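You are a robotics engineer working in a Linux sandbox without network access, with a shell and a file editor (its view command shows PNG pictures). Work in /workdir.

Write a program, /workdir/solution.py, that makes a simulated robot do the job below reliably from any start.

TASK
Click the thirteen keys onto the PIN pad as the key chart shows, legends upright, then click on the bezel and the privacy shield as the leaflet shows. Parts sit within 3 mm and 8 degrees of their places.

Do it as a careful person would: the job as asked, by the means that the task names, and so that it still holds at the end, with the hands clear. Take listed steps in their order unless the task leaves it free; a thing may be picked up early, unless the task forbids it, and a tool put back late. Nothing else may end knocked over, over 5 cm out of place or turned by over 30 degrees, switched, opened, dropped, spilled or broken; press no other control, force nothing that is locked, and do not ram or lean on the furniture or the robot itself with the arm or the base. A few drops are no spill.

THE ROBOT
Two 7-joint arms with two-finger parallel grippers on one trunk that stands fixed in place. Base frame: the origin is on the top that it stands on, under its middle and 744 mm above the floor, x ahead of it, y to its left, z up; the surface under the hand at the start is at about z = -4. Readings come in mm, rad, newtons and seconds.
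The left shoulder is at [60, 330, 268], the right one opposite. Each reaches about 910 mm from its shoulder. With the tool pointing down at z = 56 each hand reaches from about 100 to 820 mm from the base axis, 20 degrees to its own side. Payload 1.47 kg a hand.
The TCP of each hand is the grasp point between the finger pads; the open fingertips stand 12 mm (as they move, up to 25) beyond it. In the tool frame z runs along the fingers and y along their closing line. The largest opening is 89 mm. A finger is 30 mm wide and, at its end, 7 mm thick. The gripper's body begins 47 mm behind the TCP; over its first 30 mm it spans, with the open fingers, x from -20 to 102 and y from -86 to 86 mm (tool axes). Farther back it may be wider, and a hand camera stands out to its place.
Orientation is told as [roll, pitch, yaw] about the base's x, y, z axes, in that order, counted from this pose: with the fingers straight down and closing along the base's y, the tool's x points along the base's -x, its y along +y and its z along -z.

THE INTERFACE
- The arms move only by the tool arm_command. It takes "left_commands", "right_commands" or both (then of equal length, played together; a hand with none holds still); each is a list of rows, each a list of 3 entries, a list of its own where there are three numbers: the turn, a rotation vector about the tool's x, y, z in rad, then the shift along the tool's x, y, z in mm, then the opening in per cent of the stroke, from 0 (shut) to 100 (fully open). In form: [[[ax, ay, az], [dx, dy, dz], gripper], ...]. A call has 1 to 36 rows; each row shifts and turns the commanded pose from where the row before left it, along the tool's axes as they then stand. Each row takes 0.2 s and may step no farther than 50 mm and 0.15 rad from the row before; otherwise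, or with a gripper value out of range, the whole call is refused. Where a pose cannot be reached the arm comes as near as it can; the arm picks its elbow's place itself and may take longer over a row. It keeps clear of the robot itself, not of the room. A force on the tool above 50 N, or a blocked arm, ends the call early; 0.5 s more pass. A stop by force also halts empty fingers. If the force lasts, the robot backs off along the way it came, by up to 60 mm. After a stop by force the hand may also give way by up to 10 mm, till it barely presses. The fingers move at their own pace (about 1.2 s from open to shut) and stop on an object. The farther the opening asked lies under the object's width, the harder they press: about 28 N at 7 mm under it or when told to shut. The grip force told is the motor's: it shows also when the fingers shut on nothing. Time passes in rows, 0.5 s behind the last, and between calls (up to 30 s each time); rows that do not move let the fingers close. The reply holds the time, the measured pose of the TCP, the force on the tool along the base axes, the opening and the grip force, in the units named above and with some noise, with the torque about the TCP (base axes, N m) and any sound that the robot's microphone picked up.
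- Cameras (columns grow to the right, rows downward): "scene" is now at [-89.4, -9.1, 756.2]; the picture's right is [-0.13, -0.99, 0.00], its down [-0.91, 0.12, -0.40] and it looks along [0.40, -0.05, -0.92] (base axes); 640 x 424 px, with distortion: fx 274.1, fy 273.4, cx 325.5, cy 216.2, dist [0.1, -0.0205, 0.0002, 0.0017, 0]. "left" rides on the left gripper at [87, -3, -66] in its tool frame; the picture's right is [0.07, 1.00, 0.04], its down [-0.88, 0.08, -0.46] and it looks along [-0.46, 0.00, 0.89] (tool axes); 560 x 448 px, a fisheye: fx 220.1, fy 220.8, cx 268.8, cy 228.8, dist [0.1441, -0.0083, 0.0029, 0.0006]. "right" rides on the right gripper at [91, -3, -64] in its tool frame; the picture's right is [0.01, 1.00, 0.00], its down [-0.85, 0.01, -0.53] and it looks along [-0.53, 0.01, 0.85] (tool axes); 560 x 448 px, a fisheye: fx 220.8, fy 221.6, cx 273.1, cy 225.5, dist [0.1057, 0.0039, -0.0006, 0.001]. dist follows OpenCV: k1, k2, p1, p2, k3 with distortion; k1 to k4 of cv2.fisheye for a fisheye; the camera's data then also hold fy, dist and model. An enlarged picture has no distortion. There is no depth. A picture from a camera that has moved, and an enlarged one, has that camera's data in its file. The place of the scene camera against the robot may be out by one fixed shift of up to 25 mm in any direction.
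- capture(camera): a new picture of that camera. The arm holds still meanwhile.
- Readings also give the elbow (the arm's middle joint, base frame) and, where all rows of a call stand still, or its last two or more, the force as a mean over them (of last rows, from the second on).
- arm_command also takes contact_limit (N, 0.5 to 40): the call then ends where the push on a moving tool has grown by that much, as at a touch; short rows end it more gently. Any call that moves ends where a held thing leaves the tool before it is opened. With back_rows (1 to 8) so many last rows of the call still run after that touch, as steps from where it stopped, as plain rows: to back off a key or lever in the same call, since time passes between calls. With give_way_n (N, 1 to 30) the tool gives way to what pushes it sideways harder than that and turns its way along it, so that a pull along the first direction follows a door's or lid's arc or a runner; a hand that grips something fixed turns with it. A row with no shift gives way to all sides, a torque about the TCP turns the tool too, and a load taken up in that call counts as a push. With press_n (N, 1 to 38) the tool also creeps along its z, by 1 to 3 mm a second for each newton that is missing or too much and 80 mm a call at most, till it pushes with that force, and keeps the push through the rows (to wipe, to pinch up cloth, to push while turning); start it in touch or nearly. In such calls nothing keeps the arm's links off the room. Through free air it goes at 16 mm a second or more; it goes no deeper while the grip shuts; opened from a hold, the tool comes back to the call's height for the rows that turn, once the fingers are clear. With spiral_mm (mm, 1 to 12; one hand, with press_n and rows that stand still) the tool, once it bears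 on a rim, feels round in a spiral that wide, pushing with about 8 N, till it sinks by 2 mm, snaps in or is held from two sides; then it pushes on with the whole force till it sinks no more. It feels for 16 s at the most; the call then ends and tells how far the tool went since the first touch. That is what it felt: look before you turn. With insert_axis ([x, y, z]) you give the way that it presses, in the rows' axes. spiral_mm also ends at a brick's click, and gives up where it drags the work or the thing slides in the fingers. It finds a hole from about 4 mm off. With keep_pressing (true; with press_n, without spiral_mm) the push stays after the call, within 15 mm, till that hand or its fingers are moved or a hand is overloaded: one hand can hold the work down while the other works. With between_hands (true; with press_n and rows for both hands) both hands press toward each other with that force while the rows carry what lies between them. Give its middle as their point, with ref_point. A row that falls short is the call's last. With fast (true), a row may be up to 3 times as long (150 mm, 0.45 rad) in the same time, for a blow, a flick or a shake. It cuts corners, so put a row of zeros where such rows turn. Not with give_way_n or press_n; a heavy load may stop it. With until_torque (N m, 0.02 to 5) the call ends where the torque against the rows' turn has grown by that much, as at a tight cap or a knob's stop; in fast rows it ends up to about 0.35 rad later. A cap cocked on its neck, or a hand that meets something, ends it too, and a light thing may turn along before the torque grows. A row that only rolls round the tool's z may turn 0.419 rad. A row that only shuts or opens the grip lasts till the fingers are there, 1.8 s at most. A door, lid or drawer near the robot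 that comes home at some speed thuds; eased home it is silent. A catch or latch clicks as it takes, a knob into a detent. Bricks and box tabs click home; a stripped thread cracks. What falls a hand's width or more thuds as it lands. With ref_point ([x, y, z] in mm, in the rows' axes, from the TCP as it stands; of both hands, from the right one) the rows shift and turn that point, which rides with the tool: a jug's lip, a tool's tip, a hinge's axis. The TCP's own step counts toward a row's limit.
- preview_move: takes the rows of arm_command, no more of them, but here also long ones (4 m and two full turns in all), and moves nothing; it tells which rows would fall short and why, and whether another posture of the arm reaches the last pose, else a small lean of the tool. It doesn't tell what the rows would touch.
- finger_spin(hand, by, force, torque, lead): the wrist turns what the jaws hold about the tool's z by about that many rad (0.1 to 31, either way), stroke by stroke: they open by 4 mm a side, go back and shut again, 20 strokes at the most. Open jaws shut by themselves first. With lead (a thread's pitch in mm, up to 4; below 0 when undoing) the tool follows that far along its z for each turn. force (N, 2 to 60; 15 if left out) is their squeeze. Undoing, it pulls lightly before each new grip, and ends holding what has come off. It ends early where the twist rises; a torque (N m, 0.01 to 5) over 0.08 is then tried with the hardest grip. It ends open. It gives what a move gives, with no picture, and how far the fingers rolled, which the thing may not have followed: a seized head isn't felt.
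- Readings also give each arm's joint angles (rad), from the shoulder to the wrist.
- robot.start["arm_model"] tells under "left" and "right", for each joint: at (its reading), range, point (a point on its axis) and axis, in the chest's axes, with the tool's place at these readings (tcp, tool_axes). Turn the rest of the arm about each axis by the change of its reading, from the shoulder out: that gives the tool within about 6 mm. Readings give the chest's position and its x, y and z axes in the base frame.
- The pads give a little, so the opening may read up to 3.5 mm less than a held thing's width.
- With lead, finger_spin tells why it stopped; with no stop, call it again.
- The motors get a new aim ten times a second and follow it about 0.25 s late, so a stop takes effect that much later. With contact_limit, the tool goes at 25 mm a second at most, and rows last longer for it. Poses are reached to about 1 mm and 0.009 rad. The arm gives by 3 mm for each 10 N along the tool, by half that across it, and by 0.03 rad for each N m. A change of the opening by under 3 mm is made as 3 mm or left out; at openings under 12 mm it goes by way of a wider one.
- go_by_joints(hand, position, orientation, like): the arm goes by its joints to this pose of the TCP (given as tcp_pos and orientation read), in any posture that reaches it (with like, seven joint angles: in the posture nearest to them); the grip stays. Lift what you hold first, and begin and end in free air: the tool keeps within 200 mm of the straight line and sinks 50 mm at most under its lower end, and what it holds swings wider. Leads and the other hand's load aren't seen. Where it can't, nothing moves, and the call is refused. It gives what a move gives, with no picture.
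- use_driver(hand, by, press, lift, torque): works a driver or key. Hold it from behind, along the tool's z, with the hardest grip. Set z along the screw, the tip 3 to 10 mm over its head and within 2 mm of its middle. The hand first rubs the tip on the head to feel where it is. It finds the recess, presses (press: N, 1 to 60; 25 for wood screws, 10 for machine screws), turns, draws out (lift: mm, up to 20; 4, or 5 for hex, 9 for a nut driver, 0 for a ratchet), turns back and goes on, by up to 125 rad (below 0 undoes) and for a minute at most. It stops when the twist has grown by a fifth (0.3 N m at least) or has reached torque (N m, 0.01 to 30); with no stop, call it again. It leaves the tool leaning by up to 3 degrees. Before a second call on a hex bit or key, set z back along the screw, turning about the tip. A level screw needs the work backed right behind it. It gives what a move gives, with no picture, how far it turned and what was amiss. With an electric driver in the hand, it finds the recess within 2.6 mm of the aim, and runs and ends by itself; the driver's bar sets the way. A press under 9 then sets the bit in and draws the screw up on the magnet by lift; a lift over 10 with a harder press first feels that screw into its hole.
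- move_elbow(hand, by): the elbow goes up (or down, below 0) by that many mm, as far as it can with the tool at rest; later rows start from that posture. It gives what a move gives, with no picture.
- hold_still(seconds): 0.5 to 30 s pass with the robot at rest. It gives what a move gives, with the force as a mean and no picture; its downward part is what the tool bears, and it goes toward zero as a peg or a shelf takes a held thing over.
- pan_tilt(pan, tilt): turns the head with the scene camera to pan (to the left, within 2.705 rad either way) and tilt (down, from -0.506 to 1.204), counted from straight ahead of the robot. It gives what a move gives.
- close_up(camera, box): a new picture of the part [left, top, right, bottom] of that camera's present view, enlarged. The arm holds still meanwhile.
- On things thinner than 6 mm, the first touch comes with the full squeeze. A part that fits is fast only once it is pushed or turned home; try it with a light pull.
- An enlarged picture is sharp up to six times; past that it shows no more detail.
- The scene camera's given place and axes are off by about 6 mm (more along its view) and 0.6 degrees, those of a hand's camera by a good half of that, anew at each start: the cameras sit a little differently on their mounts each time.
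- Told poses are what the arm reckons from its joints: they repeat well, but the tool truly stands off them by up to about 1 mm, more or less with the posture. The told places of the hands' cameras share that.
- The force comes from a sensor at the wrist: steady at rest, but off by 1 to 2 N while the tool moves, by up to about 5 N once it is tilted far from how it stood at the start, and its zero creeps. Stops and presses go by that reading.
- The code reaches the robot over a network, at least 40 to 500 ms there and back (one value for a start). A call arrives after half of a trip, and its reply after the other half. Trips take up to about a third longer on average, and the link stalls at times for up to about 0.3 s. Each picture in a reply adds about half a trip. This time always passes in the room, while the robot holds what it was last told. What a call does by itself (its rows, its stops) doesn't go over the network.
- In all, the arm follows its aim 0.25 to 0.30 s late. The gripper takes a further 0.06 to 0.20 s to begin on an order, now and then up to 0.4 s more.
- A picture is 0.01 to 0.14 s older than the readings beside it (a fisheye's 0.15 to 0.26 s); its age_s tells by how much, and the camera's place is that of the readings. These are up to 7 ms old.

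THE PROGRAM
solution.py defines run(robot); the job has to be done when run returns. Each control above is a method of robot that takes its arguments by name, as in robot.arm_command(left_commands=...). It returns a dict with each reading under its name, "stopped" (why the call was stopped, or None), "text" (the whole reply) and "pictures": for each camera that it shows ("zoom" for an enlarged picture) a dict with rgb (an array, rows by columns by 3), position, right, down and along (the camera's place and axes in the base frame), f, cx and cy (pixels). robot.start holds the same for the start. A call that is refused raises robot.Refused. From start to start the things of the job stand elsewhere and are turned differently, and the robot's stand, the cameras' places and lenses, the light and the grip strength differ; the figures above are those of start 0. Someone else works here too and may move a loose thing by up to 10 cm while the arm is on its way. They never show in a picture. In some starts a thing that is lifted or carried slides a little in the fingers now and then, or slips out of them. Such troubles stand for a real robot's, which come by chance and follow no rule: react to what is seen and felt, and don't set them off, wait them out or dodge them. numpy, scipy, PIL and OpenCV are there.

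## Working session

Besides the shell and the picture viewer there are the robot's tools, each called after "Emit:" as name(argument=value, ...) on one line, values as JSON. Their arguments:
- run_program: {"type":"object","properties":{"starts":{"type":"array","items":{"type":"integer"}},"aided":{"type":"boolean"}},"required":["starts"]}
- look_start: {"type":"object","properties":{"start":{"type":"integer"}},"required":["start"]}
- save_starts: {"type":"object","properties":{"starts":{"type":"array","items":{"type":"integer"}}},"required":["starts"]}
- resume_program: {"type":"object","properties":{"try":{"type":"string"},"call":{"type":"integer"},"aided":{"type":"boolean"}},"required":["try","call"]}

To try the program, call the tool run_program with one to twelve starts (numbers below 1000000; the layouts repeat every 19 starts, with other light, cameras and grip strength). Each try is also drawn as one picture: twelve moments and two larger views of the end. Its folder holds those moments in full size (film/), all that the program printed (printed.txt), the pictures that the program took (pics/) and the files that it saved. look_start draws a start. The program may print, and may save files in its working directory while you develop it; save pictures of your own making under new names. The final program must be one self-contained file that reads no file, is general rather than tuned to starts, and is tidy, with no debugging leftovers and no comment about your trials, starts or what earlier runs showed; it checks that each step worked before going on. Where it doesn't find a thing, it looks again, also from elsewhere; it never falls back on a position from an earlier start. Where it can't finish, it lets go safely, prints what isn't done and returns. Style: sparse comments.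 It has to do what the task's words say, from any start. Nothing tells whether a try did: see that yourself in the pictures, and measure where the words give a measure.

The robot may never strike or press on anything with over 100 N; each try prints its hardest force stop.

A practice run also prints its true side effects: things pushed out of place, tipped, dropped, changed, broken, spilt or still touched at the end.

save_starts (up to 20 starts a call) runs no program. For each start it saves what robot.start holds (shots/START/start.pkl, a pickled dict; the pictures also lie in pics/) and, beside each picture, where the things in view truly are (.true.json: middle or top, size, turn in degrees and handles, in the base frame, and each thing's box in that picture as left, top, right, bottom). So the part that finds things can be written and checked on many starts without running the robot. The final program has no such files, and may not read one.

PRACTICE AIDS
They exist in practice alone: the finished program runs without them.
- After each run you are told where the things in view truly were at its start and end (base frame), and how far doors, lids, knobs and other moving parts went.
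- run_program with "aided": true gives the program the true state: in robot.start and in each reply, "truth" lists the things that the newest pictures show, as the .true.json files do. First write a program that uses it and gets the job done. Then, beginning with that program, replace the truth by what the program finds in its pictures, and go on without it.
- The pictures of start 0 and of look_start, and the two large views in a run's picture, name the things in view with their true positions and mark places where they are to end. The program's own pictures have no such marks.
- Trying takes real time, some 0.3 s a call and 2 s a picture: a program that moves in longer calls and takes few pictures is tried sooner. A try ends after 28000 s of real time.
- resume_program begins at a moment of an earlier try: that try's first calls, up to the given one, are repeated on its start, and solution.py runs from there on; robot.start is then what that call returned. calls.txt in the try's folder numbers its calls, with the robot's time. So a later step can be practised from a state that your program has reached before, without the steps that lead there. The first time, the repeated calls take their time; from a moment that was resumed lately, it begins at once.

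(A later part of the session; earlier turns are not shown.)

```bash
cd /workdir && wc -l src/*.py && cat src/a_head.py src/b_vision.py
```

```text
  208 src/a_head.py
  232 src/b_vision.py
  134 src/c_room.py
  122 src/d_arm.py
  234 src/e_hand.py
  147 src/f_parts.py
  289 src/g_job.py
  288 src/h_job.py
 1654 total
"""Assembles the PIN pad: thirteen keys, then the bezel, then the privacy shield. Lengths in mm, angles in rad."""
import base64
import collections
import contextlib
import itertools
import re
import zlib

import cv2
import numpy as np
from scipy import ndimage
from scipy.optimize import least_squares
from scipy.spatial import ConvexHull
from scipy.spatial.transform import Rotation

# The key chart in the leaflet's order: name -> (column, row), rows counting toward the display.
CHART = {'1': (-1, 2), '2': (0, 2), '3': (1, 2), '4': (-1, 1), '5': (0, 1), '6': (1, 1),
         '7': (-1, 0), '8': (0, 0), '9': (1, 0), '0': (0, -1),
         'CANCEL': (-1, -2), 'CLEAR': (0, -2), 'ENTER': (1, -2)}
SLOTS = {name: (22. * i, 17. * j) for name, (i, j) in CHART.items()}
LIGHT_LEGENDS = ('CANCEL', 'ENTER')
PAD_HEIGHT = 30.
KEY_HEIGHT = 11.

# One-bit drawings of the legends in the chart's order, 96 x 64 px for 14.4 x 9.6 mm.
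LEGEND_BITS = '''
@@LEGENDS@@
'''

UP = np.array([0., 0., 1.])
LEVEL = np.array([1., 1., 0.])
TOOL_DOWN = np.diag([-1., 1., -1.])


class Setback(Exception):
    """A step did not work; it may work when tried afresh."""


class DeadEnd(Setback):
    """Trying again is of no use until something else has changed."""


# ---------------------------------------------------------------- geometry

def turn(vector):
    return cv2.Rodrigues(np.array(vector, float))[0]


def turn_vector(matrix):
    return Rotation.from_matrix(matrix).as_rotvec()


def wrap(angle):
    return (angle + np.pi) % (2 * np.pi) - np.pi


def unit(vectors):
    return vectors / (np.linalg.norm(vectors, axis=-1, keepdims=True) + 1e-12)


def circle(radius, count=12):
    angles = np.arange(count) * 2 * np.pi / count
    return radius * np.stack([np.cos(angles), np.sin(angles), 0 * angles], 1)


def box(x0, x1, y0, y1, z0, z1):
    return list(itertools.product((x0, x1), (y0, y1), (z0, z1)))


class Pose:
    def __init__(self, p=(0, 0, 0), R=np.eye(3)):
        self.p, self.R = np.array(p, float), R

    @staticmethod
    def flat(p, yaw):
        return Pose(p, turn(UP * yaw))

    def __matmul__(self, other):
        return Pose(self(other.p), self.R @ other.R)

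    def __call__(self, points):
        return np.asarray(points, float) @ self.R.T + self.p

    def inverse(self):
        return Pose(-self.R.T @ self.p, self.R.T)

    def shifted(self, by):
        return Pose(self.p + by, self.R)

    def at_height(self, z):
        return Pose([*self.p[:2], z], self.R)

    def toward(self, other, share):
        return Pose(self.p + share * (other.p - self.p), self.R @ turn(share * turn_vector(self.R.T @ other.R)))

    def distance(self, other):
        return np.linalg.norm(self.p[:2] - other.p[:2])

    def angle(self, other):
        return np.linalg.norm(turn_vector(self.R.T @ other.R))

    @property
    def tilt(self):
        return np.arccos(min(self.R[2, 2], 1))

    @property
    def yaw(self):
        return np.arctan2(-self.R[0, 1], self.R[1, 1])


class Solid:
    """A convex body, given by its corners."""

    def __init__(self, corners):
        self.corners = np.array(corners, float)
        planes = np.unique(ConvexHull(self.corners).equations.round(6), axis=0)
        self.normals, self.offsets = planes[:, :3], planes[:, 3]

    def distance(self, points):
        beyond = points @ self.normals.T + self.offsets
        return beyond.max(1)

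    def hides(self, points, eye):
        slope = unit(eye - points) @ self.normals.T + 1e-12
        reach = -(points @ self.normals.T + self.offsets + .1) / slope
        return np.where(slope < 0, reach, 0).max(1).clip(0) < np.where(slope > 0, reach, 1e9).min(1)


class Shape:
    """A part in its own frame: the edges that a camera sees and the solids that it is made of."""

    def __init__(self, edges, solids, step):
        points, tangents = [], []
        for a, b in np.array(edges, float):
            count = max(2, int(np.linalg.norm(b - a) / step))
            points += [a + (b - a) * (k + .5) / count for k in range(count)]
            tangents += [unit(b - a)] * count
        self.points, self.tangents = np.array(points), np.array(tangents)
        self.solids = [Solid(corners) for corners in solids]
        self.corners = np.vstack(solids)
        self.middle = (self.corners.min(0) + self.corners.max(0)) / 2
        self.radius = np.hypot(*self.points[:, :2].T).max()

    def seen_from(self, eye):
        shown = ~np.any([solid.hides(self.points, eye) for solid in self.solids], 0)
        return self.points[shown], self.tangents[shown]

    def distance(self, points):
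        return np.min([solid.distance(points) for solid in self.solids], 0)


def outline(x, y, z, half_x, half_y, corner):
    return ([((x - half_x + corner, y + s * half_y, z), (x + half_x - corner, y + s * half_y, z)) for s in (-1, 1)]
            + [((x + s * half_x, y - half_y + corner, z), (x + s * half_x, y + half_y - corner, z)) for s in (-1, 1)])


def pad_shape():
    edges, solids = outline(0, 0, 0, 33, 43, 2), []
    for x, y in SLOTS.values():
        edges += outline(x, y, .5, 6, 4.5, .5)
        solids.append(box(x - 3.5, x + 3.5, y - 2.2, y + 2.2, 0, 6))
    return Shape(edges, solids, 2.5)


def key_solids():
    body = (box(-8.5, 8.5, -4.5, 4.5, 1.4, KEY_HEIGHT - 1) + box(-7, 7, -6, 6, 1.4, KEY_HEIGHT - 1)
            + box(-7.7, 7.7, -5.2, 5.2, 1.4, KEY_HEIGHT))
    return [body, box(-10, 10, -7, 7, 0, .7)]


def key_shape():
    return Shape(outline(0, 0, KEY_HEIGHT, 7.8, 5.3, 1.5) + outline(0, 0, .7, 10, 7, 1.5), key_solids(), .8)


def fallen_key_shape(lying=Pose()):
    """A key with the edges that show from any side."""
    edges = outline(0, 0, KEY_HEIGHT - .3, 8.1, 5.6, 1.5) + outline(0, 0, .3, 10, 7, 1.5) + outline(0, 0, 0, 4.2, 2.9, .5)
    edges += [((x, y, 2.5), (x, y, KEY_HEIGHT - 1)) for x in (-8.1, 8.1) for y in (-5.6, 5.6)]
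    return Shape(lying(edges), [lying(solid) for solid in key_solids()], .8)


def bezel_shape():
    edges = outline(0, 2, 6, 42, 50, 5) + outline(0, 2, 0, 42, 50, 5)
    for x, y in SLOTS.values():
        edges += outline(x, y, 6, 8.9, 6.4, 2)
    rim = [(0, 6), (0, 16), (1.4, 16), (3, 13), (3, 6)]
    solids = [box(-42, 42, -48, 52, 0, 6), [(x, 45 + d, z) for d, z in rim for x in (-37, 37)]]
    edges += [((-33, 45 + d, z), (33, 45 + d, z)) for d, z in rim]
    for s in (-1, 1):
        edges += [((s * (35 + d), -32, z), (s * (35 + d), 43, z)) for d, z in rim]
        solids.append([(s * (35 + d), y, z) for d, z in rim for y in (-34, 48)])
    return Shape(edges, solids, 3.5)


def shield_shape():
    side = [(-44, 0), (-44, 16), (-14, 36), (34.5, 36), (44.5, 16), (44.5, 0)]
    edges = [((-37, y, z), (37, y, z)) for y in (41.6, 44.5) for z in (0, 14.8)]
    solids = [box(-39, 39, 41.6, 44.5, 0, 14.8)]
    for s in (-1, 1):
        faces = (s * 38.25, s * 41.3)
        edges += [((x, *side[k - 1]), (x, *side[k])) for x in faces for k in range(6)]
        solids += [[(x, *corner) for x in faces for corner in side], box(s * 34, s * 38.25, -44, -41, 0, 12)]
    return Shape(edges, solids, 2.5)


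PAD, KEY, BEZEL, SHIELD = pad_shape(), key_shape(), bezel_shape(), shield_shape()


# ---------------------------------------------------------------- pictures

class View:
    """A hand camera's picture; mount is the camera's shift and turn against its told place."""

    def __init__(self, picture, mount):
        axes = np.stack([picture['right'], picture['down'], picture['along']], 1)
        self.picture, self.rgb = picture, picture['rgb']
        self.eye = picture['position'] + axes @ mount[:3]
        self.axes = axes @ turn(mount[3:])

    def project(self, points):
        lens = self.picture
        x, y, z = np.moveaxis((points - self.eye) @ self.axes, -1, 0)
        if lens.get('model') == 'fisheye':
            radius = np.hypot(x, y) + 1e-9
            angle = np.arctan2(radius, z)
            scale = angle * np.polyval([*lens['dist'][::-1], 1], np.minimum(angle, 1.3) ** 2) / radius
        else:
            scale = 1 / np.maximum(z, 1e-3)
        return np.stack([lens['f'] * x * scale + lens['cx'], lens.get('fy', lens['f']) * y * scale + lens['cy']], -1)

    def shows(self, pixels, border=0):
        size = np.array(self.rgb.shape[1::-1])
        return ((pixels >= border) & (pixels <= size - 1 - border)).all(-1)

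    def sample(self, pixels, image=None):
        pixels = np.clip(pixels, -9, 9999).astype(np.float32)
        return cv2.remap(self.rgb if image is None else image, pixels, None, cv2.INTER_LINEAR,
                         borderMode=cv2.BORDER_REPLICATE)

    def pixel_size(self, point):
        return np.linalg.norm(point - self.eye) / self.picture['f']

    def flat(self, grid):
        """The picture as it falls on a grid of points, and which of them it covers."""
        pixels = self.project(grid)
        coarser = np.linalg.norm(grid[0, 1] - grid[0, 0]) / self.pixel_size(np.r_[self.eye[:2], grid[0, 0, 2]])
        image = self.rgb.astype(np.float32)
        return self.sample(pixels, blur(image, .4 * coarser) if coarser > 1.5 else image), self.shows(pixels)


def blur(image, sigma):
    return cv2.GaussianBlur(np.asarray(image, np.float32), (0, 0), sigma)


def plane_grid(pose, half_x, half_y, step):
    x, y = np.meshgrid(*[np.arange(-round(half / step), round(half / step) + 1) * step for half in (half_x, half_y)])
    return pose(np.stack([x, y, 0 * x], -1))


def peaks(response, threshold, spacing):
    rows, columns = np.nonzero((response > threshold) & (response == ndimage.maximum_filter(response, spacing)))
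    return sorted(zip(rows, columns), key=lambda cell: -response[cell])


class EdgeMap:
    """The directions of a picture's edges, as they fall on the level plane through centre."""

    def __init__(self, view, shape, centre, reach):
        self.eye, self.shape, self.centre = view.eye, shape, centre
        self.step = step = min(1.5, shape.radius / 25)
        self.margin = margin = int(shape.radius * 1.7 / step) + 2
        grid = plane_grid(Pose(centre), reach + margin * step, reach + margin * step, step)
        self.places = grid[margin:-margin, margin:-margin]
        image, shown = view.flat(grid)
        image = blur(np.sqrt(image + 10), .6)
        slope = cv2.Sobel(image, -1, 1, 0) + 1j * cv2.Sobel(image, -1, 0, 1)
        doubled = -(slope ** 2).sum(-1) * shown
        doubled = blur(np.dstack([doubled.real, doubled.imag]), .6)
        self.field = doubled / (np.linalg.norm(doubled, axis=-1, keepdims=True) + 12)

    def shadows(self, points):
        """Where the points are seen on the plane, in steps from the centre."""
        rays = points - self.eye
        return (self.eye + rays * (self.centre[2] - self.eye[2]) / rays[:, 2:] - self.centre)[:, :2] / self.step

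    def cells(self, points, half):
        return tuple(np.clip(np.round(self.shadows(points)).astype(int) + half, 0, 2 * half).T[::-1])

    def agreement(self, pose):
        """How well the shape's edges agree when it is shifted from this pose at the centre to each of the places."""
        points, tangents = self.shape.seen_from(pose.inverse()(self.eye))
        angle = 2 * np.arctan2(*(self.shadows(pose(points + tangents)) - self.shadows(pose(points))).T[::-1])
        template = np.zeros((2 * self.margin + 1, 2 * self.margin + 1, 2), np.float32)
        np.add.at(template, self.cells(pose(points), self.margin), np.stack([np.cos(angle), np.sin(angle)], 1) / len(points))
        return cv2.matchTemplate(self.field, template, cv2.TM_CCORR)


def distinct(results, count, angle):
    """The best of the scored poses that differ in their turn."""
    best = []
    for score, pose in sorted(results, key=lambda result: -result[0]):
        if len(best) < count and all(pose.angle(other) > angle for _, other in best):
            best.append((score, pose))
    return best


def search_shape(view, shape, centre, reach, yaws):
    """The level poses near centre in which the shape's edges agree best with those of the picture."""
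    edges, results = EdgeMap(view, shape, centre, reach), []
    for yaw in yaws:
        _, score, _, (u, v) = cv2.minMaxLoc(edges.agreement(Pose.flat(centre, yaw)))
        results.append((score, Pose.flat(edges.places[v, u], yaw)))
    return distinct(results, 3, .25)


def attitudes(tilt, yaw, step):
    """Evenly spread turns up to this tilt and yaw."""
    leans = [lean for angle in np.arange(0, tilt + step / 2, step)
             for lean in circle(angle, max(1, round(2 * np.pi * np.sin(angle) / step)))]
    return [turn(lean) @ turn(UP * angle) for lean in leans for angle in np.arange(0, yaw - step / 2, step)]


def locate_anyhow(views, shape, places, turns):
    """Agreement and pose of a shape that is seen from several sides, with its middle at one of the places."""
    centre = (places.min(0) + places.max(0)) / 2
    reach = np.ptp(places, axis=0) / 2
    maps = [EdgeMap(view, shape, centre, reach[:2].max() + .7 * reach[2]) for view in views]
    cells = [np.ravel_multi_index(edges.cells(places, len(edges.places) // 2), edges.places.shape[:2]) for edges in maps]

    def best_place(R):
        pose = Pose(-R @ shape.middle, R)
        scores = sum(edges.agreement(pose.shifted(centre)).take(cell) for edges, cell in zip(maps, cells)) / len(maps)
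        return scores.max(), pose.shifted(places[scores.argmax()])

    results = map(best_place, turns)
    for count, spread in ((16, .1), (6, .05), (3, .025)):
        results = [best_place(turn(change) @ pose.R) for _, pose in distinct(results, count, spread)
                   for change in itertools.product((0, spread, -spread), repeat=3)]
    return distinct(results, 1, 0)[0]


def find_edges(view, image, points, tangents, reach):
    """For each point the strongest edge across its tangent within reach pixels: pixel, normal and validity."""
    pixels = view.project(points)
    along = unit(view.project(points + .1 * tangents) - pixels)
    across = along[:, ::-1] * [-1, 1]
    steps = np.arange(-round(2 * reach) - 2, round(2 * reach) + 3) / 2
    line = pixels[:, None] + steps[:, None] * across[:, None]
    profile = np.mean([view.sample(line + k * along[:, None], image) for k in (-3, -1.5, 0, 1.5, 3)], 0)
    strength = np.linalg.norm(profile[:, 4:] - profile[:, :-4], axis=2)
    index = strength[:, 1:-1].argmax(1) + 1
    before, peak, after = (strength[np.arange(len(index)), index + k] for k in (-1, 0, 1))
    offset = steps[index + 2] + np.clip(.25 * (before - after) / np.minimum(before - 2 * peak + after, -1e-6), -.5, .5)
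    valid = (peak > 5) & (peak >= before) & (peak >= after) & view.shows(pixels, reach + 3)
    return pixels + offset[:, None] * across, across, valid


def fit_shape(view, shape, guess, reach, height_doubt, tilt_doubt=1e-4):
    """Refines a pose that is right within reach. Gives the share of the edges that were found, and the pose."""
    def pose_of(x):
        return Pose(guess.p + x[:3], turn(x[3:]) @ guess.R)

    image = blur(view.rgb, .7)
    size = view.pixel_size(guess.p)
    doubt = np.array([10, 10, height_doubt, tilt_doubt, tilt_doubt, .3])
    x = np.zeros(6)
    for span in np.geomspace(max(reach / size, 2.5), 2.5, 5):
        pose = pose_of(x)
        points, tangents = shape.seen_from(pose.inverse()(view.eye))
        found, normals, valid = find_edges(view, image, pose(points), tangents @ pose.R.T, span)

        def misfit(x):
            return ((view.project(pose_of(x)(points)) - found) * normals).sum(1)[valid]

        def residuals(x):
            error = misfit(x)
            return np.r_[error / (1 + (4 * error / span) ** 2) ** .38, x / doubt]

        x = least_squares(residuals, x, x_scale='jac', max_nfev=12).x
    return (abs(misfit(x)) < max(1., .25 / size)).sum() / len(points), pose_of(x)


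def locate_shape(view, shape, centre, reach, yaws=np.radians(range(0, 360, 4)), height_doubt=5., tilt_doubt=1e-4):
    fits = [fit_shape(view, shape, guess, min(3, shape.radius / 10), height_doubt, tilt_doubt)
            for _, guess in search_shape(view, shape, centre, reach, yaws)]
    return max(fits, key=lambda fit: fit[0])


def without_shading(image):
    return image - blur(image, 5)


def legend_drawings():
    bits = np.unpackbits(np.frombuffer(zlib.decompress(base64.b64decode(LEGEND_BITS)), np.uint8))
    drawings = {}
    for name, ink in zip(CHART, bits.reshape(len(CHART), 64, 96)):
        ink = cv2.resize(blur(ink[::-1], 1.7)[1:-1, 3:-3], (45, 31), interpolation=cv2.INTER_AREA)
        drawings[name] = without_shading(ink if name in LIGHT_LEGENDS else -ink)
    return drawings


LEGENDS = legend_drawings()


def match_legends(view, key, reach, turns, names):
    """For each name the best likeness and pose of that key, within reach and the turns of the given pose."""
    top = key @ Pose(UP * KEY_HEIGHT)
    grey = np.log(blur(cv2.cvtColor(view.rgb, cv2.COLOR_RGB2GRAY), max(.3, .2 / view.pixel_size(top.p))) + 20)
    grid = plane_grid(Pose(), reach + 6.6, reach + 4.5, .3)
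    best = {name: (-1., key, None) for name in names}
    for angle in turns:
        face = top @ Pose.flat((0, 0, 0), angle)
        patch = view.sample(view.project(face(grid)), grey)
        for name in names:
            _, score, _, (u, v) = cv2.minMaxLoc(cv2.matchTemplate(patch, LEGENDS[name], cv2.TM_CCOEFF_NORMED))
            cutting = patch[v:v + 31, u:u + 45]
            if score > best[name][0] and cutting.std() > .02:
                best[name] = score, face @ Pose(grid[v + 15, u + 22] - UP * KEY_HEIGHT), cutting
    return {name: (-1. if cutting is None else np.corrcoef(without_shading(cutting).flat, LEGENDS[name].flat)[0, 1], pose)
            for name, (_, pose, cutting) in best.items()}


def read_key(view, key, reach, turns=np.radians(range(0, 360, 8)), names=CHART):
    """Likeness, name and pose of the key that stands near the given pose."""
    rough = match_legends(view, key, reach, turns, names)
    readings = []
    for name in sorted(rough, key=lambda name: -rough[name][0])[:3]:
        score, pose = match_legends(view, rough[name][1], .9, np.radians(range(-6, 7)), [name])[name]
        readings.append((score, name, pose))
    return max(readings, key=lambda reading: reading[0])


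def changed_places(before, after, grid, radius):
    """The grid's points round which two views from the same place differ, the most changed first."""
    (a, in_a), (b, in_b) = before.flat(grid), after.flat(grid)
    ratio = np.log((blur(b, 1) + 30) / (blur(a, 1) + 30))
    ratio -= np.median(ratio[in_a & in_b], 0)
    changed = (abs(ratio).max(-1) / .15 - .5).clip(0, 1) * (in_a & in_b)
    sigma = .4 * radius / np.linalg.norm(grid[0, 1] - grid[0, 0])
    return [grid[cell] for cell in peaks(blur(changed, sigma), .25, int(5 * sigma))]
```

```bash
cd /workdir && cat src/c_room.py src/d_arm.py
```

```text
# ---------------------------------------------------------------- the room

def tint(rgb):
    level = np.log(rgb + 12.)
    return level - level.mean(-1, keepdims=True)


def mat_tint(views):
    """The tint of the bench's mat, which fills most of the space before the robot."""
    grid = plane_grid(Pose((260, 0, 0)), 150, 350, 8)
    tints = np.vstack([tint(image[shown]) for image, shown in (view.flat(grid) for view in views)])
    strength = np.linalg.norm(tints, axis=1)
    return np.median(tints[strength > np.median(strength)], 0)


def is_mat(image, colour):
    tints = tint(image)
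    return (tints @ colour > .5 * colour @ colour) & (unit(tints) @ unit(colour) > .85)


def oddness(view, colour, grid):
    """How unlike the mat around it each grid point looks, 0 to 1; 2 where the view tells nothing."""
    image, shown = view.flat(grid)
    mat = (is_mat(image, colour) & shown)[..., None] * np.ones(3)
    sigma = 18 / np.linalg.norm(grid[0, 1] - grid[0, 0])
    ground = (blur(image * mat, sigma) + 1e-4) / (blur(mat, sigma) + 1e-6)
    difference = (image - ground) / np.linalg.norm(ground, axis=-1, keepdims=True)
    difference -= .3 * (difference * unit(ground)).sum(-1, keepdims=True) * unit(ground)
    steep = unit(view.eye - grid)[..., 2] > .55
    return np.where(shown & steep, np.clip(np.linalg.norm(difference, axis=-1) / .3 - .3, 0, 1), 2)


def leaning_board(width):
    return Solid([(x, s * width / 2, z) for s in (-1, 1) for x, z in ((0, 0), (132, 268), (145, 268), (193, 0))])


# The fixture's plate, the housing, the display and the clamps.
PAD_BULK = [Solid(box(*extent)) for extent in ((-67, 67, -71, 109, -30, -22), (-42, 42, -54, 92, -30, 0),
                                               (-42, 42, 53, 92, 0, 10), (-59, 59, -39, -17, -30, -6),
                                               (-59, 59, 53, 76, -30, -6))]
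FIXTURE_MIDDLE = (0, 19, 0)


class Room:
    """The fixed surroundings, read from where the pictures show the bench's mat."""
    STEP = 2.5

    def __init__(self, sights, table):
        self.table = table
        self.grid = plane_grid(Pose((380, 0, table)), 450, 850, self.STEP)
        self.votes = sum(is_mat(image, colour) & shown
                         for view, colour in sights for image, shown in [view.flat(self.grid)])
        self.solids, self.walls = [], []
        self.clutter_distance = self.open = None

    def cells(self, points):
        columns, rows = np.round((points[:, :2] - self.grid[0, 0, :2]) / self.STEP).astype(int).T
        return rows.clip(0, self.grid.shape[0] - 1), columns.clip(0, self.grid.shape[1] - 1)

    def depth(self, mask):
        return self.STEP * cv2.distanceTransform(mask.astype(np.uint8), cv2.DIST_L2, 5)

    def covered(self, solid, pose, margin):
        points = pose.inverse()(self.grid.reshape(-1, 3) + UP)
        return solid.distance(points).reshape(self.votes.shape) < margin

    def pad_sites(self):
        """Places where something as wide as the pad's fixture hides the mat, the most central first."""
        depth = blur(self.depth(cv2.medianBlur((self.votes < 2).astype(np.uint8), 15)), 4)
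        sites = [self.grid[cell] for cell in peaks(depth, 35, 31)]
        return sorted(sites, key=lambda site: np.linalg.norm(site - self.grid.mean((0, 1))))

    def find_board(self, width, taken):
        mat = np.where(taken, 0, np.minimum(self.votes, 2) - 1).astype(np.float32)
        fits = []
        for yaw in np.radians(np.arange(-44, 45)):
            x, y, _ = np.moveaxis(plane_grid(Pose.flat((0, 0, 0), -yaw), 280, 280, self.STEP), -1, 0)
            inside = width / 2 - abs(y)
            zones = [(1, (x < 0) & (x > -12) & (inside > 0)), (-1, (x >= 0) & (x < 12) & (inside > 0)),
                     (.5, (x > 0) & (x < 30) & (inside <= 0) & (inside > -10)),
                     (-.5, (x > 0) & (x < 30) & (inside > 0) & (inside < 10)), (-2, (x > 0) & (x < 180) & (inside > 0))]
            score = cv2.filter2D(mat, -1, sum(weight * zone / zone.sum() for weight, zone in zones) / 5)
            _, best, _, (u, v) = cv2.minMaxLoc(score)
            fits.append((best, Pose.flat(self.grid[v, u], yaw)))
        return max(fits, key=lambda fit: fit[0])

    def find_wall(self, side):
        """The line where the mat ends to one side, as outward normal and distance."""
        labels, _ = ndimage.label(self.depth(self.votes > 0) > 6)
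        points = self.grid[(labels == np.bincount(labels[labels > 0]).argmax()) & (self.grid[..., 0] > 50)]
        lines = []
        for yaw in np.radians(np.arange(-25, 25.1, .5)):
            normal = side * np.array([-np.sin(yaw), np.cos(yaw), 0])
            reach = points @ normal
            end = np.quantile(reach, .998)
            lines.append(((reach > end - 15).sum(), normal, end + 6))
        return max(lines, key=lambda line: line[0])[1:]

    def furnish(self, pad):
        """Models the pad, the two leaning boards and the side walls; any other large thing counts as tall."""
        self.solids = [(solid, pad) for solid in PAD_BULK]
        known = self.covered(PAD_BULK[0], pad, 15)
        for width in (420, 210):
            score, pose = self.find_board(width, known & (self.votes < 2))
            #D print('board', width, round(score, 2), pose.p.round(), np.degrees(pose.yaw).round())
            if score > .7:
                self.solids.append((leaning_board(width + 8), pose @ Pose((-4, 0, 0))))
                known |= self.covered(*self.solids[-1], 10)
        self.walls = [self.find_wall(side) for side in (1, -1)]
        hidden = self.depth(self.depth((self.votes == 0) & ~known) < 15) < 15
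        labels, _ = ndimage.label(hidden & (self.grid[..., 0] > 150))
        self.clutter_distance = self.depth((labels == 0) | (np.bincount(labels.ravel())[labels] < (120 / self.STEP) ** 2))
        x, y = self.grid[..., 0], abs(self.grid[..., 1])
        under_robot = ((x < 142) & (abs(y - 330) < 70)) | (np.hypot(x, y) < 62)
        in_reach = (x > 5) & (x < 600) & (y < 570) & (y < 400 + x)
        self.open = in_reach & ~under_robot & (self.distance(self.grid.reshape(-1, 3) + UP).reshape(x.shape) > 3)

    def distance(self, points):
        clutter = np.hypot(self.clutter_distance[self.cells(points)], (points[:, 2] - self.table - 270).clip(0))
        return np.min([clutter] + [end - points @ normal for normal, end in self.walls]
                      + [solid.distance(pose.inverse()(points)) for solid, pose in self.solids], 0)

    def hides(self, point, eye):
        return self.distance(np.linspace(point, eye, 80)).min() < 2.5

    def spots(self, sights):
        """Places where something may lie on the mat, the likeliest first."""
        ranked = np.sort([oddness(view, colour, self.grid + 5 * UP) for view, colour in sights], 0)
        least, second = ranked[0], ranked[:2][-1]
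        odd = np.where((least > 1) | ~self.open, 0, np.where(second > 1, least, .7 * least + .3 * second))
        #D self.odd = odd
        return [self.grid[cell] for cell in peaks(blur(odd, 4 / self.STEP) - blur(odd, 12 / self.STEP), .07, 9)]


# ---------------------------------------------------------------- arms

FULL_OPENING = 88.8
NOTHING = np.zeros((0, 4))
SAFE_HEIGHT = 340.


def fingertip(gap):
    """How far the fingertips stand beyond the TCP at this opening."""
    return np.interp(gap, [0, 11, 25, 40, 53, 65, 77, 89], [24.4, 25.2, 25.1, 24.2, 22.5, 20.1, 16.7, 12.3])


def beads(a, b, radius, count):
    """Spheres (x, y, z, radius) along a line."""
    return np.c_[np.linspace(a, b, count), np.full(count, radius)]


def carried(pose, spheres):
    return np.c_[pose(spheres[:, :3]), spheres[:, 3]]


def separation(a, b):
    return (np.linalg.norm(a[:, None, :3] - b[None, :, :3], axis=2) - a[:, 3:] - b[:, 3]).min()


def hand_spheres(gap):
    spheres = [beads((0, 0, -87), (0, 0, -240), 43, 6), beads((88, -9, -68), (88, 9, -68), 22, 2),
               beads((70, 0, -95), (45, 0, -125), 16, 3)]
    tip = fingertip(gap)
    for s in (-1, 1):
        for back, radius, count in ((3.5, 3.5, 7), (10, 3.5, 5), (17, 4, 5), (28, 8, 3), (42, 10, 2)):
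            y = s * (gap / 2 + radius)
            spheres.append(beads((radius - 15, y, tip - back), (15 - radius, y, tip - back), radius, count))
        spheres.append(beads((0, s * (gap / 2 + 14), tip - 62), (0, s * (gap / 2 + 24), -70), 19, 3))
    return np.vstack(spheres)


MAST = np.vstack([beads((0, 0, 10), (0, 0, 50), 48, 2), beads((-90, 0, 95), (50, 0, 95), 24, 7),
                  beads((-13, 0, 110), (-125, 0, 740), 22, 20)])


class Arm:
    """One arm's kinematics and bulk."""

    def __init__(self, start, side):
        model, chest = start['arm_model'][side], np.array(start['chest position'])
        self.side, self.sign = side, 1 if side == 'right' else -1
        self.rest, self.limits = np.array(model['at']), np.array(model['range'])
        self.points, self.axes = np.array(model['point']) + chest, unit(np.array(model['axis']))
        self.tool = Pose(model['tcp'] + chest, np.array(model['tool_axes']).T)
        self.base = self.points[0] * [1, 1, 0]

    def chain(self, joints):
        frame, points, axes = Pose(), [], []
        for point, axis, angle in zip(self.points, self.axes, joints - self.rest):
            points.append(frame(point))
            axes.append(frame.R @ axis)
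            R = turn(axis * angle)
            frame = frame @ Pose(point - R @ point, R)
        return np.array(points), np.array(axes), frame @ self.tool

    def step(self, joints, pose, slack=1.):
        """The joints at a nearby pose by the least motion, as the controller goes; None close to a limit."""
        for _ in range(6):
            points, axes, tool = self.chain(joints)
            error = np.r_[pose.p - tool.p, turn_vector(pose.R @ tool.R.T)]
            if np.linalg.norm(error[:3]) < 1 and np.linalg.norm(error[3:]) < .005:
                room = np.minimum(joints - self.limits[:, 0], self.limits[:, 1] - joints)
                safe = (room > slack * np.array([.4, .3, .4, .1, .8, .3, .5])).all()
                return joints if safe and joints[3] > .4 + .35 * slack and joints[5] > .15 * slack else None
            jacobian = np.vstack([np.cross(axes, tool.p - points).T, axes.T])
            change = jacobian.T @ np.linalg.solve(jacobian @ jacobian.T + 1e-6 * np.eye(6), error)
            if abs(change).max() > .5:
                break
            joints = joints + change
        return None

    def links(self, joints):
        """Spheres round the column, the upper arm and the forearm; the column's five come first."""
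        points, axes, _ = self.chain(joints)
        shoulder, elbow, wrist = points[1], points[3], points[5]
        inward, outward = self.sign * 85 * axes[1], -self.sign * 85 * axes[3]
        upper, fore = shoulder + 135 * axes[2], wrist - 200 * axes[4]
        return np.vstack([beads(self.base + 20 * UP, self.base + 190 * UP, 50, 5),
                          beads(shoulder, upper, 50, 3), beads(shoulder + inward, upper + inward, 52, 3),
                          beads(upper, elbow - outward / 2, 52, 4), beads(elbow + outward, fore + .8 * outward, 52, 3),
                          beads(fore, wrist, 48, 4), beads(wrist - 35 * axes[5], wrist + 35 * axes[5], 45, 2)])

    def bearing(self, point):
        return np.arctan2(*(point - self.base)[1::-1])

    def facing_out(self, point, twist=0.):
        """The tool upright at the point, its camera away from the column: the middle of the wrist's range."""
        return Pose(point, turn(UP * (self.bearing(point) + np.pi + twist)) @ TOOL_DOWN)

    def twist(self, pose):
        return wrap(pose.yaw - self.bearing(pose.p) - np.pi)

    def posture(self, pose, slack=1.):
        """The joints at this pose with the elbow on top, or None."""
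        joints = np.array([self.sign * self.bearing(pose.p), -.2, 0, 2.3, 0, 1, -self.sign * self.twist(pose)])
        for between in self.sweep(self.chain(joints)[2], pose, 45):
            joints = self.step(joints, between, slack)
            if joints is None:
                break
        return joints

    def sweep(self, a, b, stride=35.):
        """Poses from a to b along an arc round the column, the wrist keeping within its range."""
        def polar(pose):
            lean = turn_vector(turn(-UP * pose.yaw) @ pose.R @ TOOL_DOWN)
            return np.r_[np.hypot(*(pose.p - self.base)[:2]), self.bearing(pose.p), pose.p[2], self.twist(pose), lean]

        start, end = polar(a), polar(b)
        change = end - start
        length = np.linalg.norm(change[:3] * [1, max(start[0], end[0]), 1])
        angle = abs(change[1] + change[3]) + np.linalg.norm(change[4:])
        return [Pose(self.base + [r * np.cos(bearing), r * np.sin(bearing), z],
                     turn(UP * (bearing + np.pi + twist)) @ turn(lean) @ TOOL_DOWN)
                for r, bearing, z, twist, *lean in np.linspace(start, end, int(max(length / stride, angle / .14)) + 2)[1:]]
```

```bash
cd /workdir && cat src/e_hand.py src/f_parts.py
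```

```text
class Hand(Arm):
    """Moves one arm clear of everything known and takes its camera's pictures."""

    def __init__(self, job, side):
        super().__init__(job.state, side)
        self.job, self.other = job, None
        self.aim, self.opening = self.pose, FULL_OPENING
        self.hold = None
        self.lens = job.state['pictures'][side]
        self.mount = np.zeros(6)
        told = View(self.lens, self.mount)
        self.camera = self.pose.inverse() @ Pose(told.eye, told.axes)
        self.mat = None
        self.parks = []
        self.pad_by_yaw = {}

    def read(self, name):
        return np.array(self.job.state[f'{self.side}_{name}'], float)

    @property
    def pose(self):
        return Pose(self.read('tcp_pos'), Rotation.from_euler('xyz', self.read('orientation')).as_matrix() @ TOOL_DOWN)

    @property
    def joints(self):
        return self.read('joint angles')

    @property
    def gap(self):
        return float(self.read('finger_gap'))

    @property
    def parked(self):
        return any(np.linalg.norm(self.pose.p - pose.p) < 10 for pose, _ in self.parks)

    def load(self):
        if not self.hold:
            return NOTHING
        corners = self.hold.pose(self.hold.part.shape.corners)
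        return np.c_[corners, np.ones(len(corners))]

    def bulk(self, joints):
        return np.vstack([self.links(joints), carried(self.chain(joints)[2], hand_spheres(FULL_OPENING))])

    def clearance(self, joints, spheres, other, ignore=None):
        """The least distance to the room, the loose parts and the robot; spheres ride with the tool."""
        tool = self.chain(joints)[2]
        hand, links = carried(tool, spheres), self.links(joints)
        moving = np.vstack([hand, links[5:]])
        bulky = moving[moving[:, 3] > 15]
        return min((self.job.room.distance(moving[:, :3]) - moving[:, 3]).min(), self.job.distance_to_parts(hand, ignore),
                   (bulky[:, 2] - bulky[:, 3]).min() - self.job.room.table,
                   separation(moving, np.vstack([MAST, other])) - 8, separation(hand, links[:11]) - 8)

    def room_at(self, poses, opening, other=NOTHING, ignore=None, slack=1.):
        postures = [self.posture(pose, slack) for pose in poses]
        if any(joints is None for joints in postures):
            return -np.inf
        return min(self.clearance(joints, hand_spheres(opening), other, ignore) for joints in postures)

    def detours(self, target):
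        here = self.pose
        yield [target]
        lowest = max(here.p[2], target.p[2])
        for z in [lowest] + [z for z in (190, 270, 370) if z > lowest + 30]:
            a, b = here.at_height(z), target.at_height(z)
            yield [a, b, target]
            for x, y in ((300, 0), (300, -self.sign * 150), (220, 0)):
                middle = np.array([x, y, z])
                yield [a, self.facing_out(middle, self.twist(a)), self.facing_out(middle, self.twist(b)), b, target]

    def routes(self, target):
        """Ways to the target that keep clear, the roomy ones first."""
        spheres = np.vstack([hand_spheres(self.opening), self.load()])
        other = self.other.bulk(self.other.joints)
        at_start = self.clearance(self.joints, spheres, other)
        tight = []
        for corners in self.detours(target):
            poses = [pose for a, b in zip([self.pose] + corners, corners) for pose in self.sweep(a, b)]
            joints, rooms = self.joints, []
            for pose in poses:
                joints = self.step(joints, pose, slack=.6)
                rooms.append(-np.inf if joints is None else self.clearance(joints, spheres, other))
                if rooms[-1] < min(0, at_start) - 3:
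                    break
            else:
                if min(rooms) > min(20, at_start, rooms[-1]) - 3:
                    yield poses
                else:
                    tight.append((min(rooms), poses))
        yield from (poses for _, poses in sorted(tight, key=lambda route: -route[0]))

    def rows(self, poses):
        steps = [a.inverse() @ b for a, b in zip([self.aim] + poses, poses)]
        return [[turn_vector(s.R).tolist(), s.p.tolist(), min(100., 100 * self.opening / FULL_OPENING)] for s in steps]

    def permits(self, poses):
        """Whether the robot itself finds these poses in reach."""
        thinned = poses[::-(len(poses) // 36 + 1)][::-1]
        reply = self.job.call('preview_move', **{f'{self.side}_commands': self.rows(thinned)})
        #D if 'fall short' in reply['text']: print('  preview:', reply['text'].split('(')[1][:50])
        return 'fall short' not in reply['text']

    def command(self, rows, **options):
        """Tells whether the rows ran to their end."""
        stopped = self.job.call('arm_command', **{f'{self.side}_commands': rows}, **options)['stopped']
        if self.hold and not self.hold.grip.fits(self.gap):
            part, self.hold, self.aim = self.hold.part, None, self.pose
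            part.lose(self.pose.p)
            raise Setback(f'the {part} slipped out of the fingers')
        return not stopped

    def play(self, poses, **options):
        """Goes through the poses; tells whether it got to the end."""
        rows, travel = self.rows(poses), np.linalg.norm(poses[-1].p - self.aim.p)
        done = all(self.command(rows[first:first + 36], **options) for first in range(0, len(rows), 36))
        # Rows count from the commanded pose, round which the measured one scatters.
        self.aim = poses[-1].toward(self.pose, min(1, .3 + travel / 150)) if done else self.pose
        return done

    def try_go(self, target, then=()):
        """Travels to the target if there is a way there, and on through the poses in then."""
        for creep in (.35, .03):
            if self.unwind(creep) or creep > .1:
                for poses in itertools.islice(self.routes(target), 3):
                    if self.permits(poses + list(then)):
                        if not self.play(poses) or np.linalg.norm(self.pose.p - target.p) > 8:
                            raise Setback(f'the {self.side} arm was stopped on its way')
                        return True
        return False

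    def go(self, target):
        """Travels to the target, if need be with halts on the way at which the elbow is set right."""
        for _ in range(3):
            if self.try_go(target):
                return
            way = self.sweep(self.pose, target)
            halt = way[len(way) // 2]
            if not any(self.try_go(halt.at_height(z)) for z in (max(halt.p[2], 270), 400)):
                break
        raise Setback(f'the {self.side} arm finds no way to {target.p.round()}')

    def shift(self, target, stride=20., **options):
        return self.play(self.sweep(self.aim, target, stride), **options)

    def feel(self, target, stride=4., force=5):
        """Moves until it touches something; tells whether it got to the target instead."""
        return self.shift(target, stride, contact_limit=force)

    def back_off(self, target):
        if not any(self.shift(target, 10) for _ in range(3)):
            raise Setback(f'the {self.side} hand is caught')

    def bear_down(self, force, touch, zero):
        """Pushes from the pose of first touch, steering against the outward drift of the loaded arm."""
        felt = self.read('force') - zero
        outward = unit(touch.p * LEVEL - self.base)
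        step = .7 * (.1 * felt + touch.p - self.pose.p) * LEVEL - .15 * (force - felt[2]) * outward
        self.command(self.rows([self.aim.shifted(step * share) for share in (.5, 1, 1, 1, 1)]), press_n=force)
        self.aim = self.pose

    def grip(self, opening):
        self.opening = opening
        self.command(self.rows([self.aim]))
        return self.gap

    def release(self):
        hold, self.hold = self.hold, None
        hold.part.lose(self.pose(hold.pose.p))
        self.grip(hold.grip.opening)

    def take_posture(self, pose):
        angles = Rotation.from_matrix(pose.R @ TOOL_DOWN).as_euler('xyz')
        self.job.call('go_by_joints', hand=self.side, position=pose.p.tolist(), orientation=angles.tolist(),
                      like=self.posture(pose, 0).tolist())
        self.aim = self.pose

    def straighten(self):
        """Rises over all that stands on the bench and takes the posture with the elbow on top."""
        if self.pose.p[2] < SAFE_HEIGHT - 5:
            self.shift(self.pose.at_height(SAFE_HEIGHT))
        self.take_posture(self.facing_out(self.pose.p))

    def unwind(self, creep):
        """Brings the elbow back on top if it has crept that far aside and the hand is in free air."""
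        joints = self.posture(self.pose, .6)
        if joints is None or abs(joints - self.joints).max() < creep:
            return False
        spheres, other = np.vstack([hand_spheres(self.gap), self.load()]), self.other.bulk(self.other.joints)
        if all(self.clearance(between, spheres, other) > 15 for between in np.linspace(self.joints, joints, 7)[1:]):
            with contextlib.suppress(Setback):
                self.take_posture(self.pose)
                return True
        return False

    def choose_parks(self):
        """Poses to wait in, with the arm's bulk there: one to its own side, one turned toward the middle."""
        self.parks = []
        for bearings, height in ((np.arange(-.2, 1, .1), 500), ([1., .8], 600)):
            poses = [self.facing_out(self.base + [reach * np.cos(a), self.sign * reach * np.sin(a), height])
                     for a in bearings for reach in (340, 420)]
            pose = max(poses, key=lambda pose: min(self.room_at([pose], FULL_OPENING), 25))
            if self.room_at([pose], FULL_OPENING) > 5 or not self.parks:
                self.parks.append((pose, self.bulk(self.posture(pose))))

    def park(self, which=0):
        pose = self.parks[which][0]
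        if np.linalg.norm(self.pose.p - pose.p) > 10:
            self.go(pose)

    def take_over(self, other_park=0):
        """Gets the other arm out of this one's way."""
        if other_park and self.pose.p[2] > SAFE_HEIGHT:
            self.park()
        self.other.park(other_park)

    def pad_for(self, yaw):
        """The pad as this hand's camera places it when the tool is turned like that."""
        return self.pad_by_yaw[min(self.pad_by_yaw, key=lambda known: abs(wrap(known - yaw)))]

    def capture(self):
        return self.job.call('capture', camera=self.side)['pictures'][self.side]

    def zoom(self, centre, radius):
        camera = self.pose @ self.camera
        view = View({**self.lens, 'position': camera.p, **dict(zip(('right', 'down', 'along'), camera.R.T))}, self.mount)
        pixels = view.project(centre + circle(radius))
        size = np.array(view.rgb.shape[1::-1])
        half = int(np.clip(np.ptp(pixels, axis=0).max() / 2, 45, size.min() / 2 - 2))
        middle = np.clip((pixels.min(0) + pixels.max(0)) / 2, half, size - half).astype(int)
        reply = self.job.call('close_up', camera=self.side, box=np.r_[middle - half, middle + half].tolist())
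        return View(reply['pictures']['zoom'], self.mount)



# ---------------------------------------------------------------- parts

class Grip:
    """The tool's pose in a part's frame. The fingers close to width +- play, with their ends running through
    the point bite, slide away from their middle."""

    def __init__(self, bite, yaw, width, pitch=0., slide=0., play=2.5, cost=0.):
        R = turn(UP * yaw) @ turn((0, pitch, 0)) @ TOOL_DOWN
        self.pose = Pose(bite - R @ (slide, 0, fingertip(width)), R)
        self.width, self.play = width, play
        self.opening = float(np.clip(1.05 * width + play + 5, 16, FULL_OPENING))
        self.cost = cost + 20 * abs(pitch) + abs(slide) / 2
        self.kind = round(width / 3), round(bite[2]), pitch, slide

    def fits(self, gap):
        return abs(gap - self.width) < self.play


def grips_at(bite, yaw, width, slides=(0,), pitches=(), corner=9, **more):
    """Grips from both sides that reach down to the bite: slid along the fingers' width, or leaning near their corner."""
    variants = [(0, slide) for slide in slides] + [(s * pitch, s * (corner - 15)) for pitch in pitches for s in (1, -1)]
    return [Grip(bite + corner * np.sin(abs(pitch)) * UP, yaw + half_turn, width, pitch, slide, **more)
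            for pitch, slide in variants for half_turn in (0, np.pi)]


# One way for a part to lie. Its grips take it to the pad, or right it if it has fallen; spare grips only move it.
Stance = collections.namedtuple('Stance', 'shape grips spare_grips')
# A part in a hand, with its pose in the tool's frame.
Hold = collections.namedtuple('Hold', 'part grip pose')
# park is where the other arm waits. Without rests the part goes to the pad, else to the first of them in reach.
Plan = collections.namedtuple('Plan', 'part hand grip park rests')

QUARTER = np.pi / 2
PITCHES = (.2, .35, .5, .65)
SEARCH_PATTERN = ((0, 0, 0), (1.1, 0, 0), (-1.1, 0, 0), (0, 1, 0), (0, -1, 0), (0, 0, .02), (0, 0, -.02), (2.3, 0, 0), (-2.3, 0, 0))
RIGHTING = 1.25
PATIENCE = 8


KEY_SIDES = ((0, 12), (QUARTER, 17))
STANDING_KEY = Stance(KEY, [grip for yaw, width in KEY_SIDES for grip in grips_at((0, 0, 7), yaw, width, (0, 6, -6))],
                      [grip for yaw, width in KEY_SIDES for z, cost in ((3, 0), (9.2, 20))
                       for grip in grips_at((0, 0, z), yaw, width, (0, 6, -6, 11, -11), PITCHES, cost=cost)])
STANDING_BEZEL = Stance(BEZEL, grips_at((0, 4, 8), QUARTER, 76, (0, 6, -6)),
                        [grip for bite, yaw, width, cost in (((0, 4, 7.5), QUARTER, 76, 0), ((0, 46.5, 7.5), 0, 3, 8),
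                                                             ((36.5, 4, 7.5), QUARTER, 3, 8), ((-36.5, 4, 7.5), QUARTER, 3, 8))
                         for grip in grips_at(bite, yaw, width, (0, 16, -16), PITCHES, cost=cost)])
STANDING_SHIELD = Stance(SHIELD, grips_at((0, 10, 22), QUARTER, 82.6, (0, 6, -6)),
                         [grip for bite, yaw, width, cost in (((0, 10, 18), QUARTER, 82.6, 0), ((0, 43, 4), 0, 3, 8),
                                                              ((39.8, 6, 18), QUARTER, 3, 8), ((-39.8, 6, 18), QUARTER, 3, 8))
                          for grip in grips_at(bite, yaw, width, (0, 16, -16), PITCHES, cost=cost)])


def fallen_key(pose):
    """Stance and level pose of a key that lies anyhow. It is righted by being picked up with the hand leaning
    one way and set down with the hand leaning the other way."""
    corners = pose(KEY.corners)
    level = Pose(pose(KEY.middle)).at_height(corners[:, 2].min())
    grips, spare_grips = [], []
    for axis in pose.R.T[abs(pose.R[2]) < .72]:
        yaw, width = np.arctan2(-axis[0], axis[1]), np.ptp(corners @ axis) - 1
        for grip in (Grip(8 * UP, side, width, -.6, 3, play=4) for side in (yaw, yaw + np.pi)):
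            if Pose(R=turn(RIGHTING * grip.pose.R[:, 1]) @ pose.R).tilt < pose.tilt - 1:
                grips.append(grip)
        for z in np.linspace(3, np.ptp(corners[:, 2]) - 1.5, 5):
            spare_grips += grips_at(z * UP, yaw, width, (0, 7, -7, 13, -13), (.35, .6), 4, play=4, cost=z + 25 * abs(axis[2]))
    return Stance(fallen_key_shape(level.inverse() @ pose), grips, spare_grips), level


class Part:
    """seat is its place in the pad's frame. It is clear of the pad at the height clear above that, about to
    engage at entry and engaged under engaged; it is pressed at the point crown with the fingers press_gap apart."""

    def __init__(self, name, standing, seat, clear, entry, engaged, crown, press_gap):
        self.name, self.standing, self.seat = name, standing, Pose(seat)
        self.clear, self.entry, self.engaged = clear, entry, engaged
        self.crown, self.press_gap = np.array(crown, float), press_gap
        self.is_key = name in CHART
        self.stance, self.pose, self.lost_at = standing, None, None
        self.fitted, self.presses = False, 0
        self.failures = collections.Counter()

    def __str__(self):
        return f'key {self.name}' if self.is_key else self.name

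    @property
    def shape(self):
        return self.stance.shape

    @property
    def stands(self):
        return self.stance is self.standing

    def lose(self, place):
        self.stance, self.pose, self.lost_at, self.fitted = self.standing, None, place, False

    def find_astray(self, views, places):
        """Notes how it lies if views from several sides show it with its middle at one of the places."""
        if self.is_key:
            score, pose = locate_anyhow(views, fallen_key_shape(), places, attitudes(np.pi, np.pi, np.pi / 12))
            if score > .55:
                self.stance, self.pose = fallen_key(pose)
        else:
            score, pose = locate_anyhow(views, self.shape, places, attitudes(.7, 2 * np.pi, np.pi / 20))
            if score > .4:
                self.stance, self.pose = self.standing._replace(grips=[]), pose
        #D print('  astray', self.name, round(score, 2), pose(self.standing.shape.middle).round(1), np.degrees([pose.yaw, pose.tilt]).round(), len(views), len(places))

    def measure(self, view, guess, reach):
        """Its pose if the view shows it standing near the guess, else None."""
        if self.is_key:
            score, name, pose = read_key(view, guess, reach, np.radians([-8, 0, 8]))
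            #D if name != self.name or score < .8: print('  measure', self, name, round(score, 2))
            return pose if name == self.name and score > .68 else None
        level = locate_shape(view, self.shape, guess.p, reach, guess.yaw + np.radians(range(-8, 9, 2)), .5)
        leaning = max((fit_shape(view, self.shape, pose, 4, 5, .1) for pose in (guess, level[1])), key=lambda fit: fit[0])
        share, pose = leaning if leaning[0] > level[0] + .08 else level
        #D print('  measure', self, round(level[0], 2), round(leaning[0], 2), pose.p.round(1), np.degrees(pose.tilt).round(1))
        return pose if share > .5 else None

    def follow(self, view, expected, reach):
        """Updates its pose from a closer view, in which it has to lie much as expected."""
        self.pose = self.measure(view, expected, reach)
        if not self.pose:
            self.lose(expected.p)
        if not self.pose or self.pose.distance(expected) > reach or self.pose.angle(expected) > .2:
            raise Setback(f'the {self} does not lie as expected')


def all_parts():
    keys = [Part(name, STANDING_KEY, (*SLOTS[name], 1.3), clear=15, entry=7.5, engaged=4.6,
                 crown=(0, 0, KEY_HEIGHT), press_gap=0) for name in CHART]
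    bezel = Part('bezel', STANDING_BEZEL, (0, 0, 0), clear=22, entry=16, engaged=7, crown=(0, 2, 16), press_gap=63.5)
    shield = Part('shield', STANDING_SHIELD, (0, 6.67, 6), clear=22, entry=15, engaged=7, crown=(0, 0, 36), press_gap=71)
    return keys, [bezel, shield]


def backed(pose, by):
    return pose @ Pose((0, 0, -by))


def hover(pose, table):
    """Back along the fingers from a gripping pose, then up to where they and their load pass over everything loose."""
    pose = backed(pose, np.clip(table + 115 - pose.p[2], 45, 90))
    return pose.at_height(max(pose.p[2], table + 105))
```

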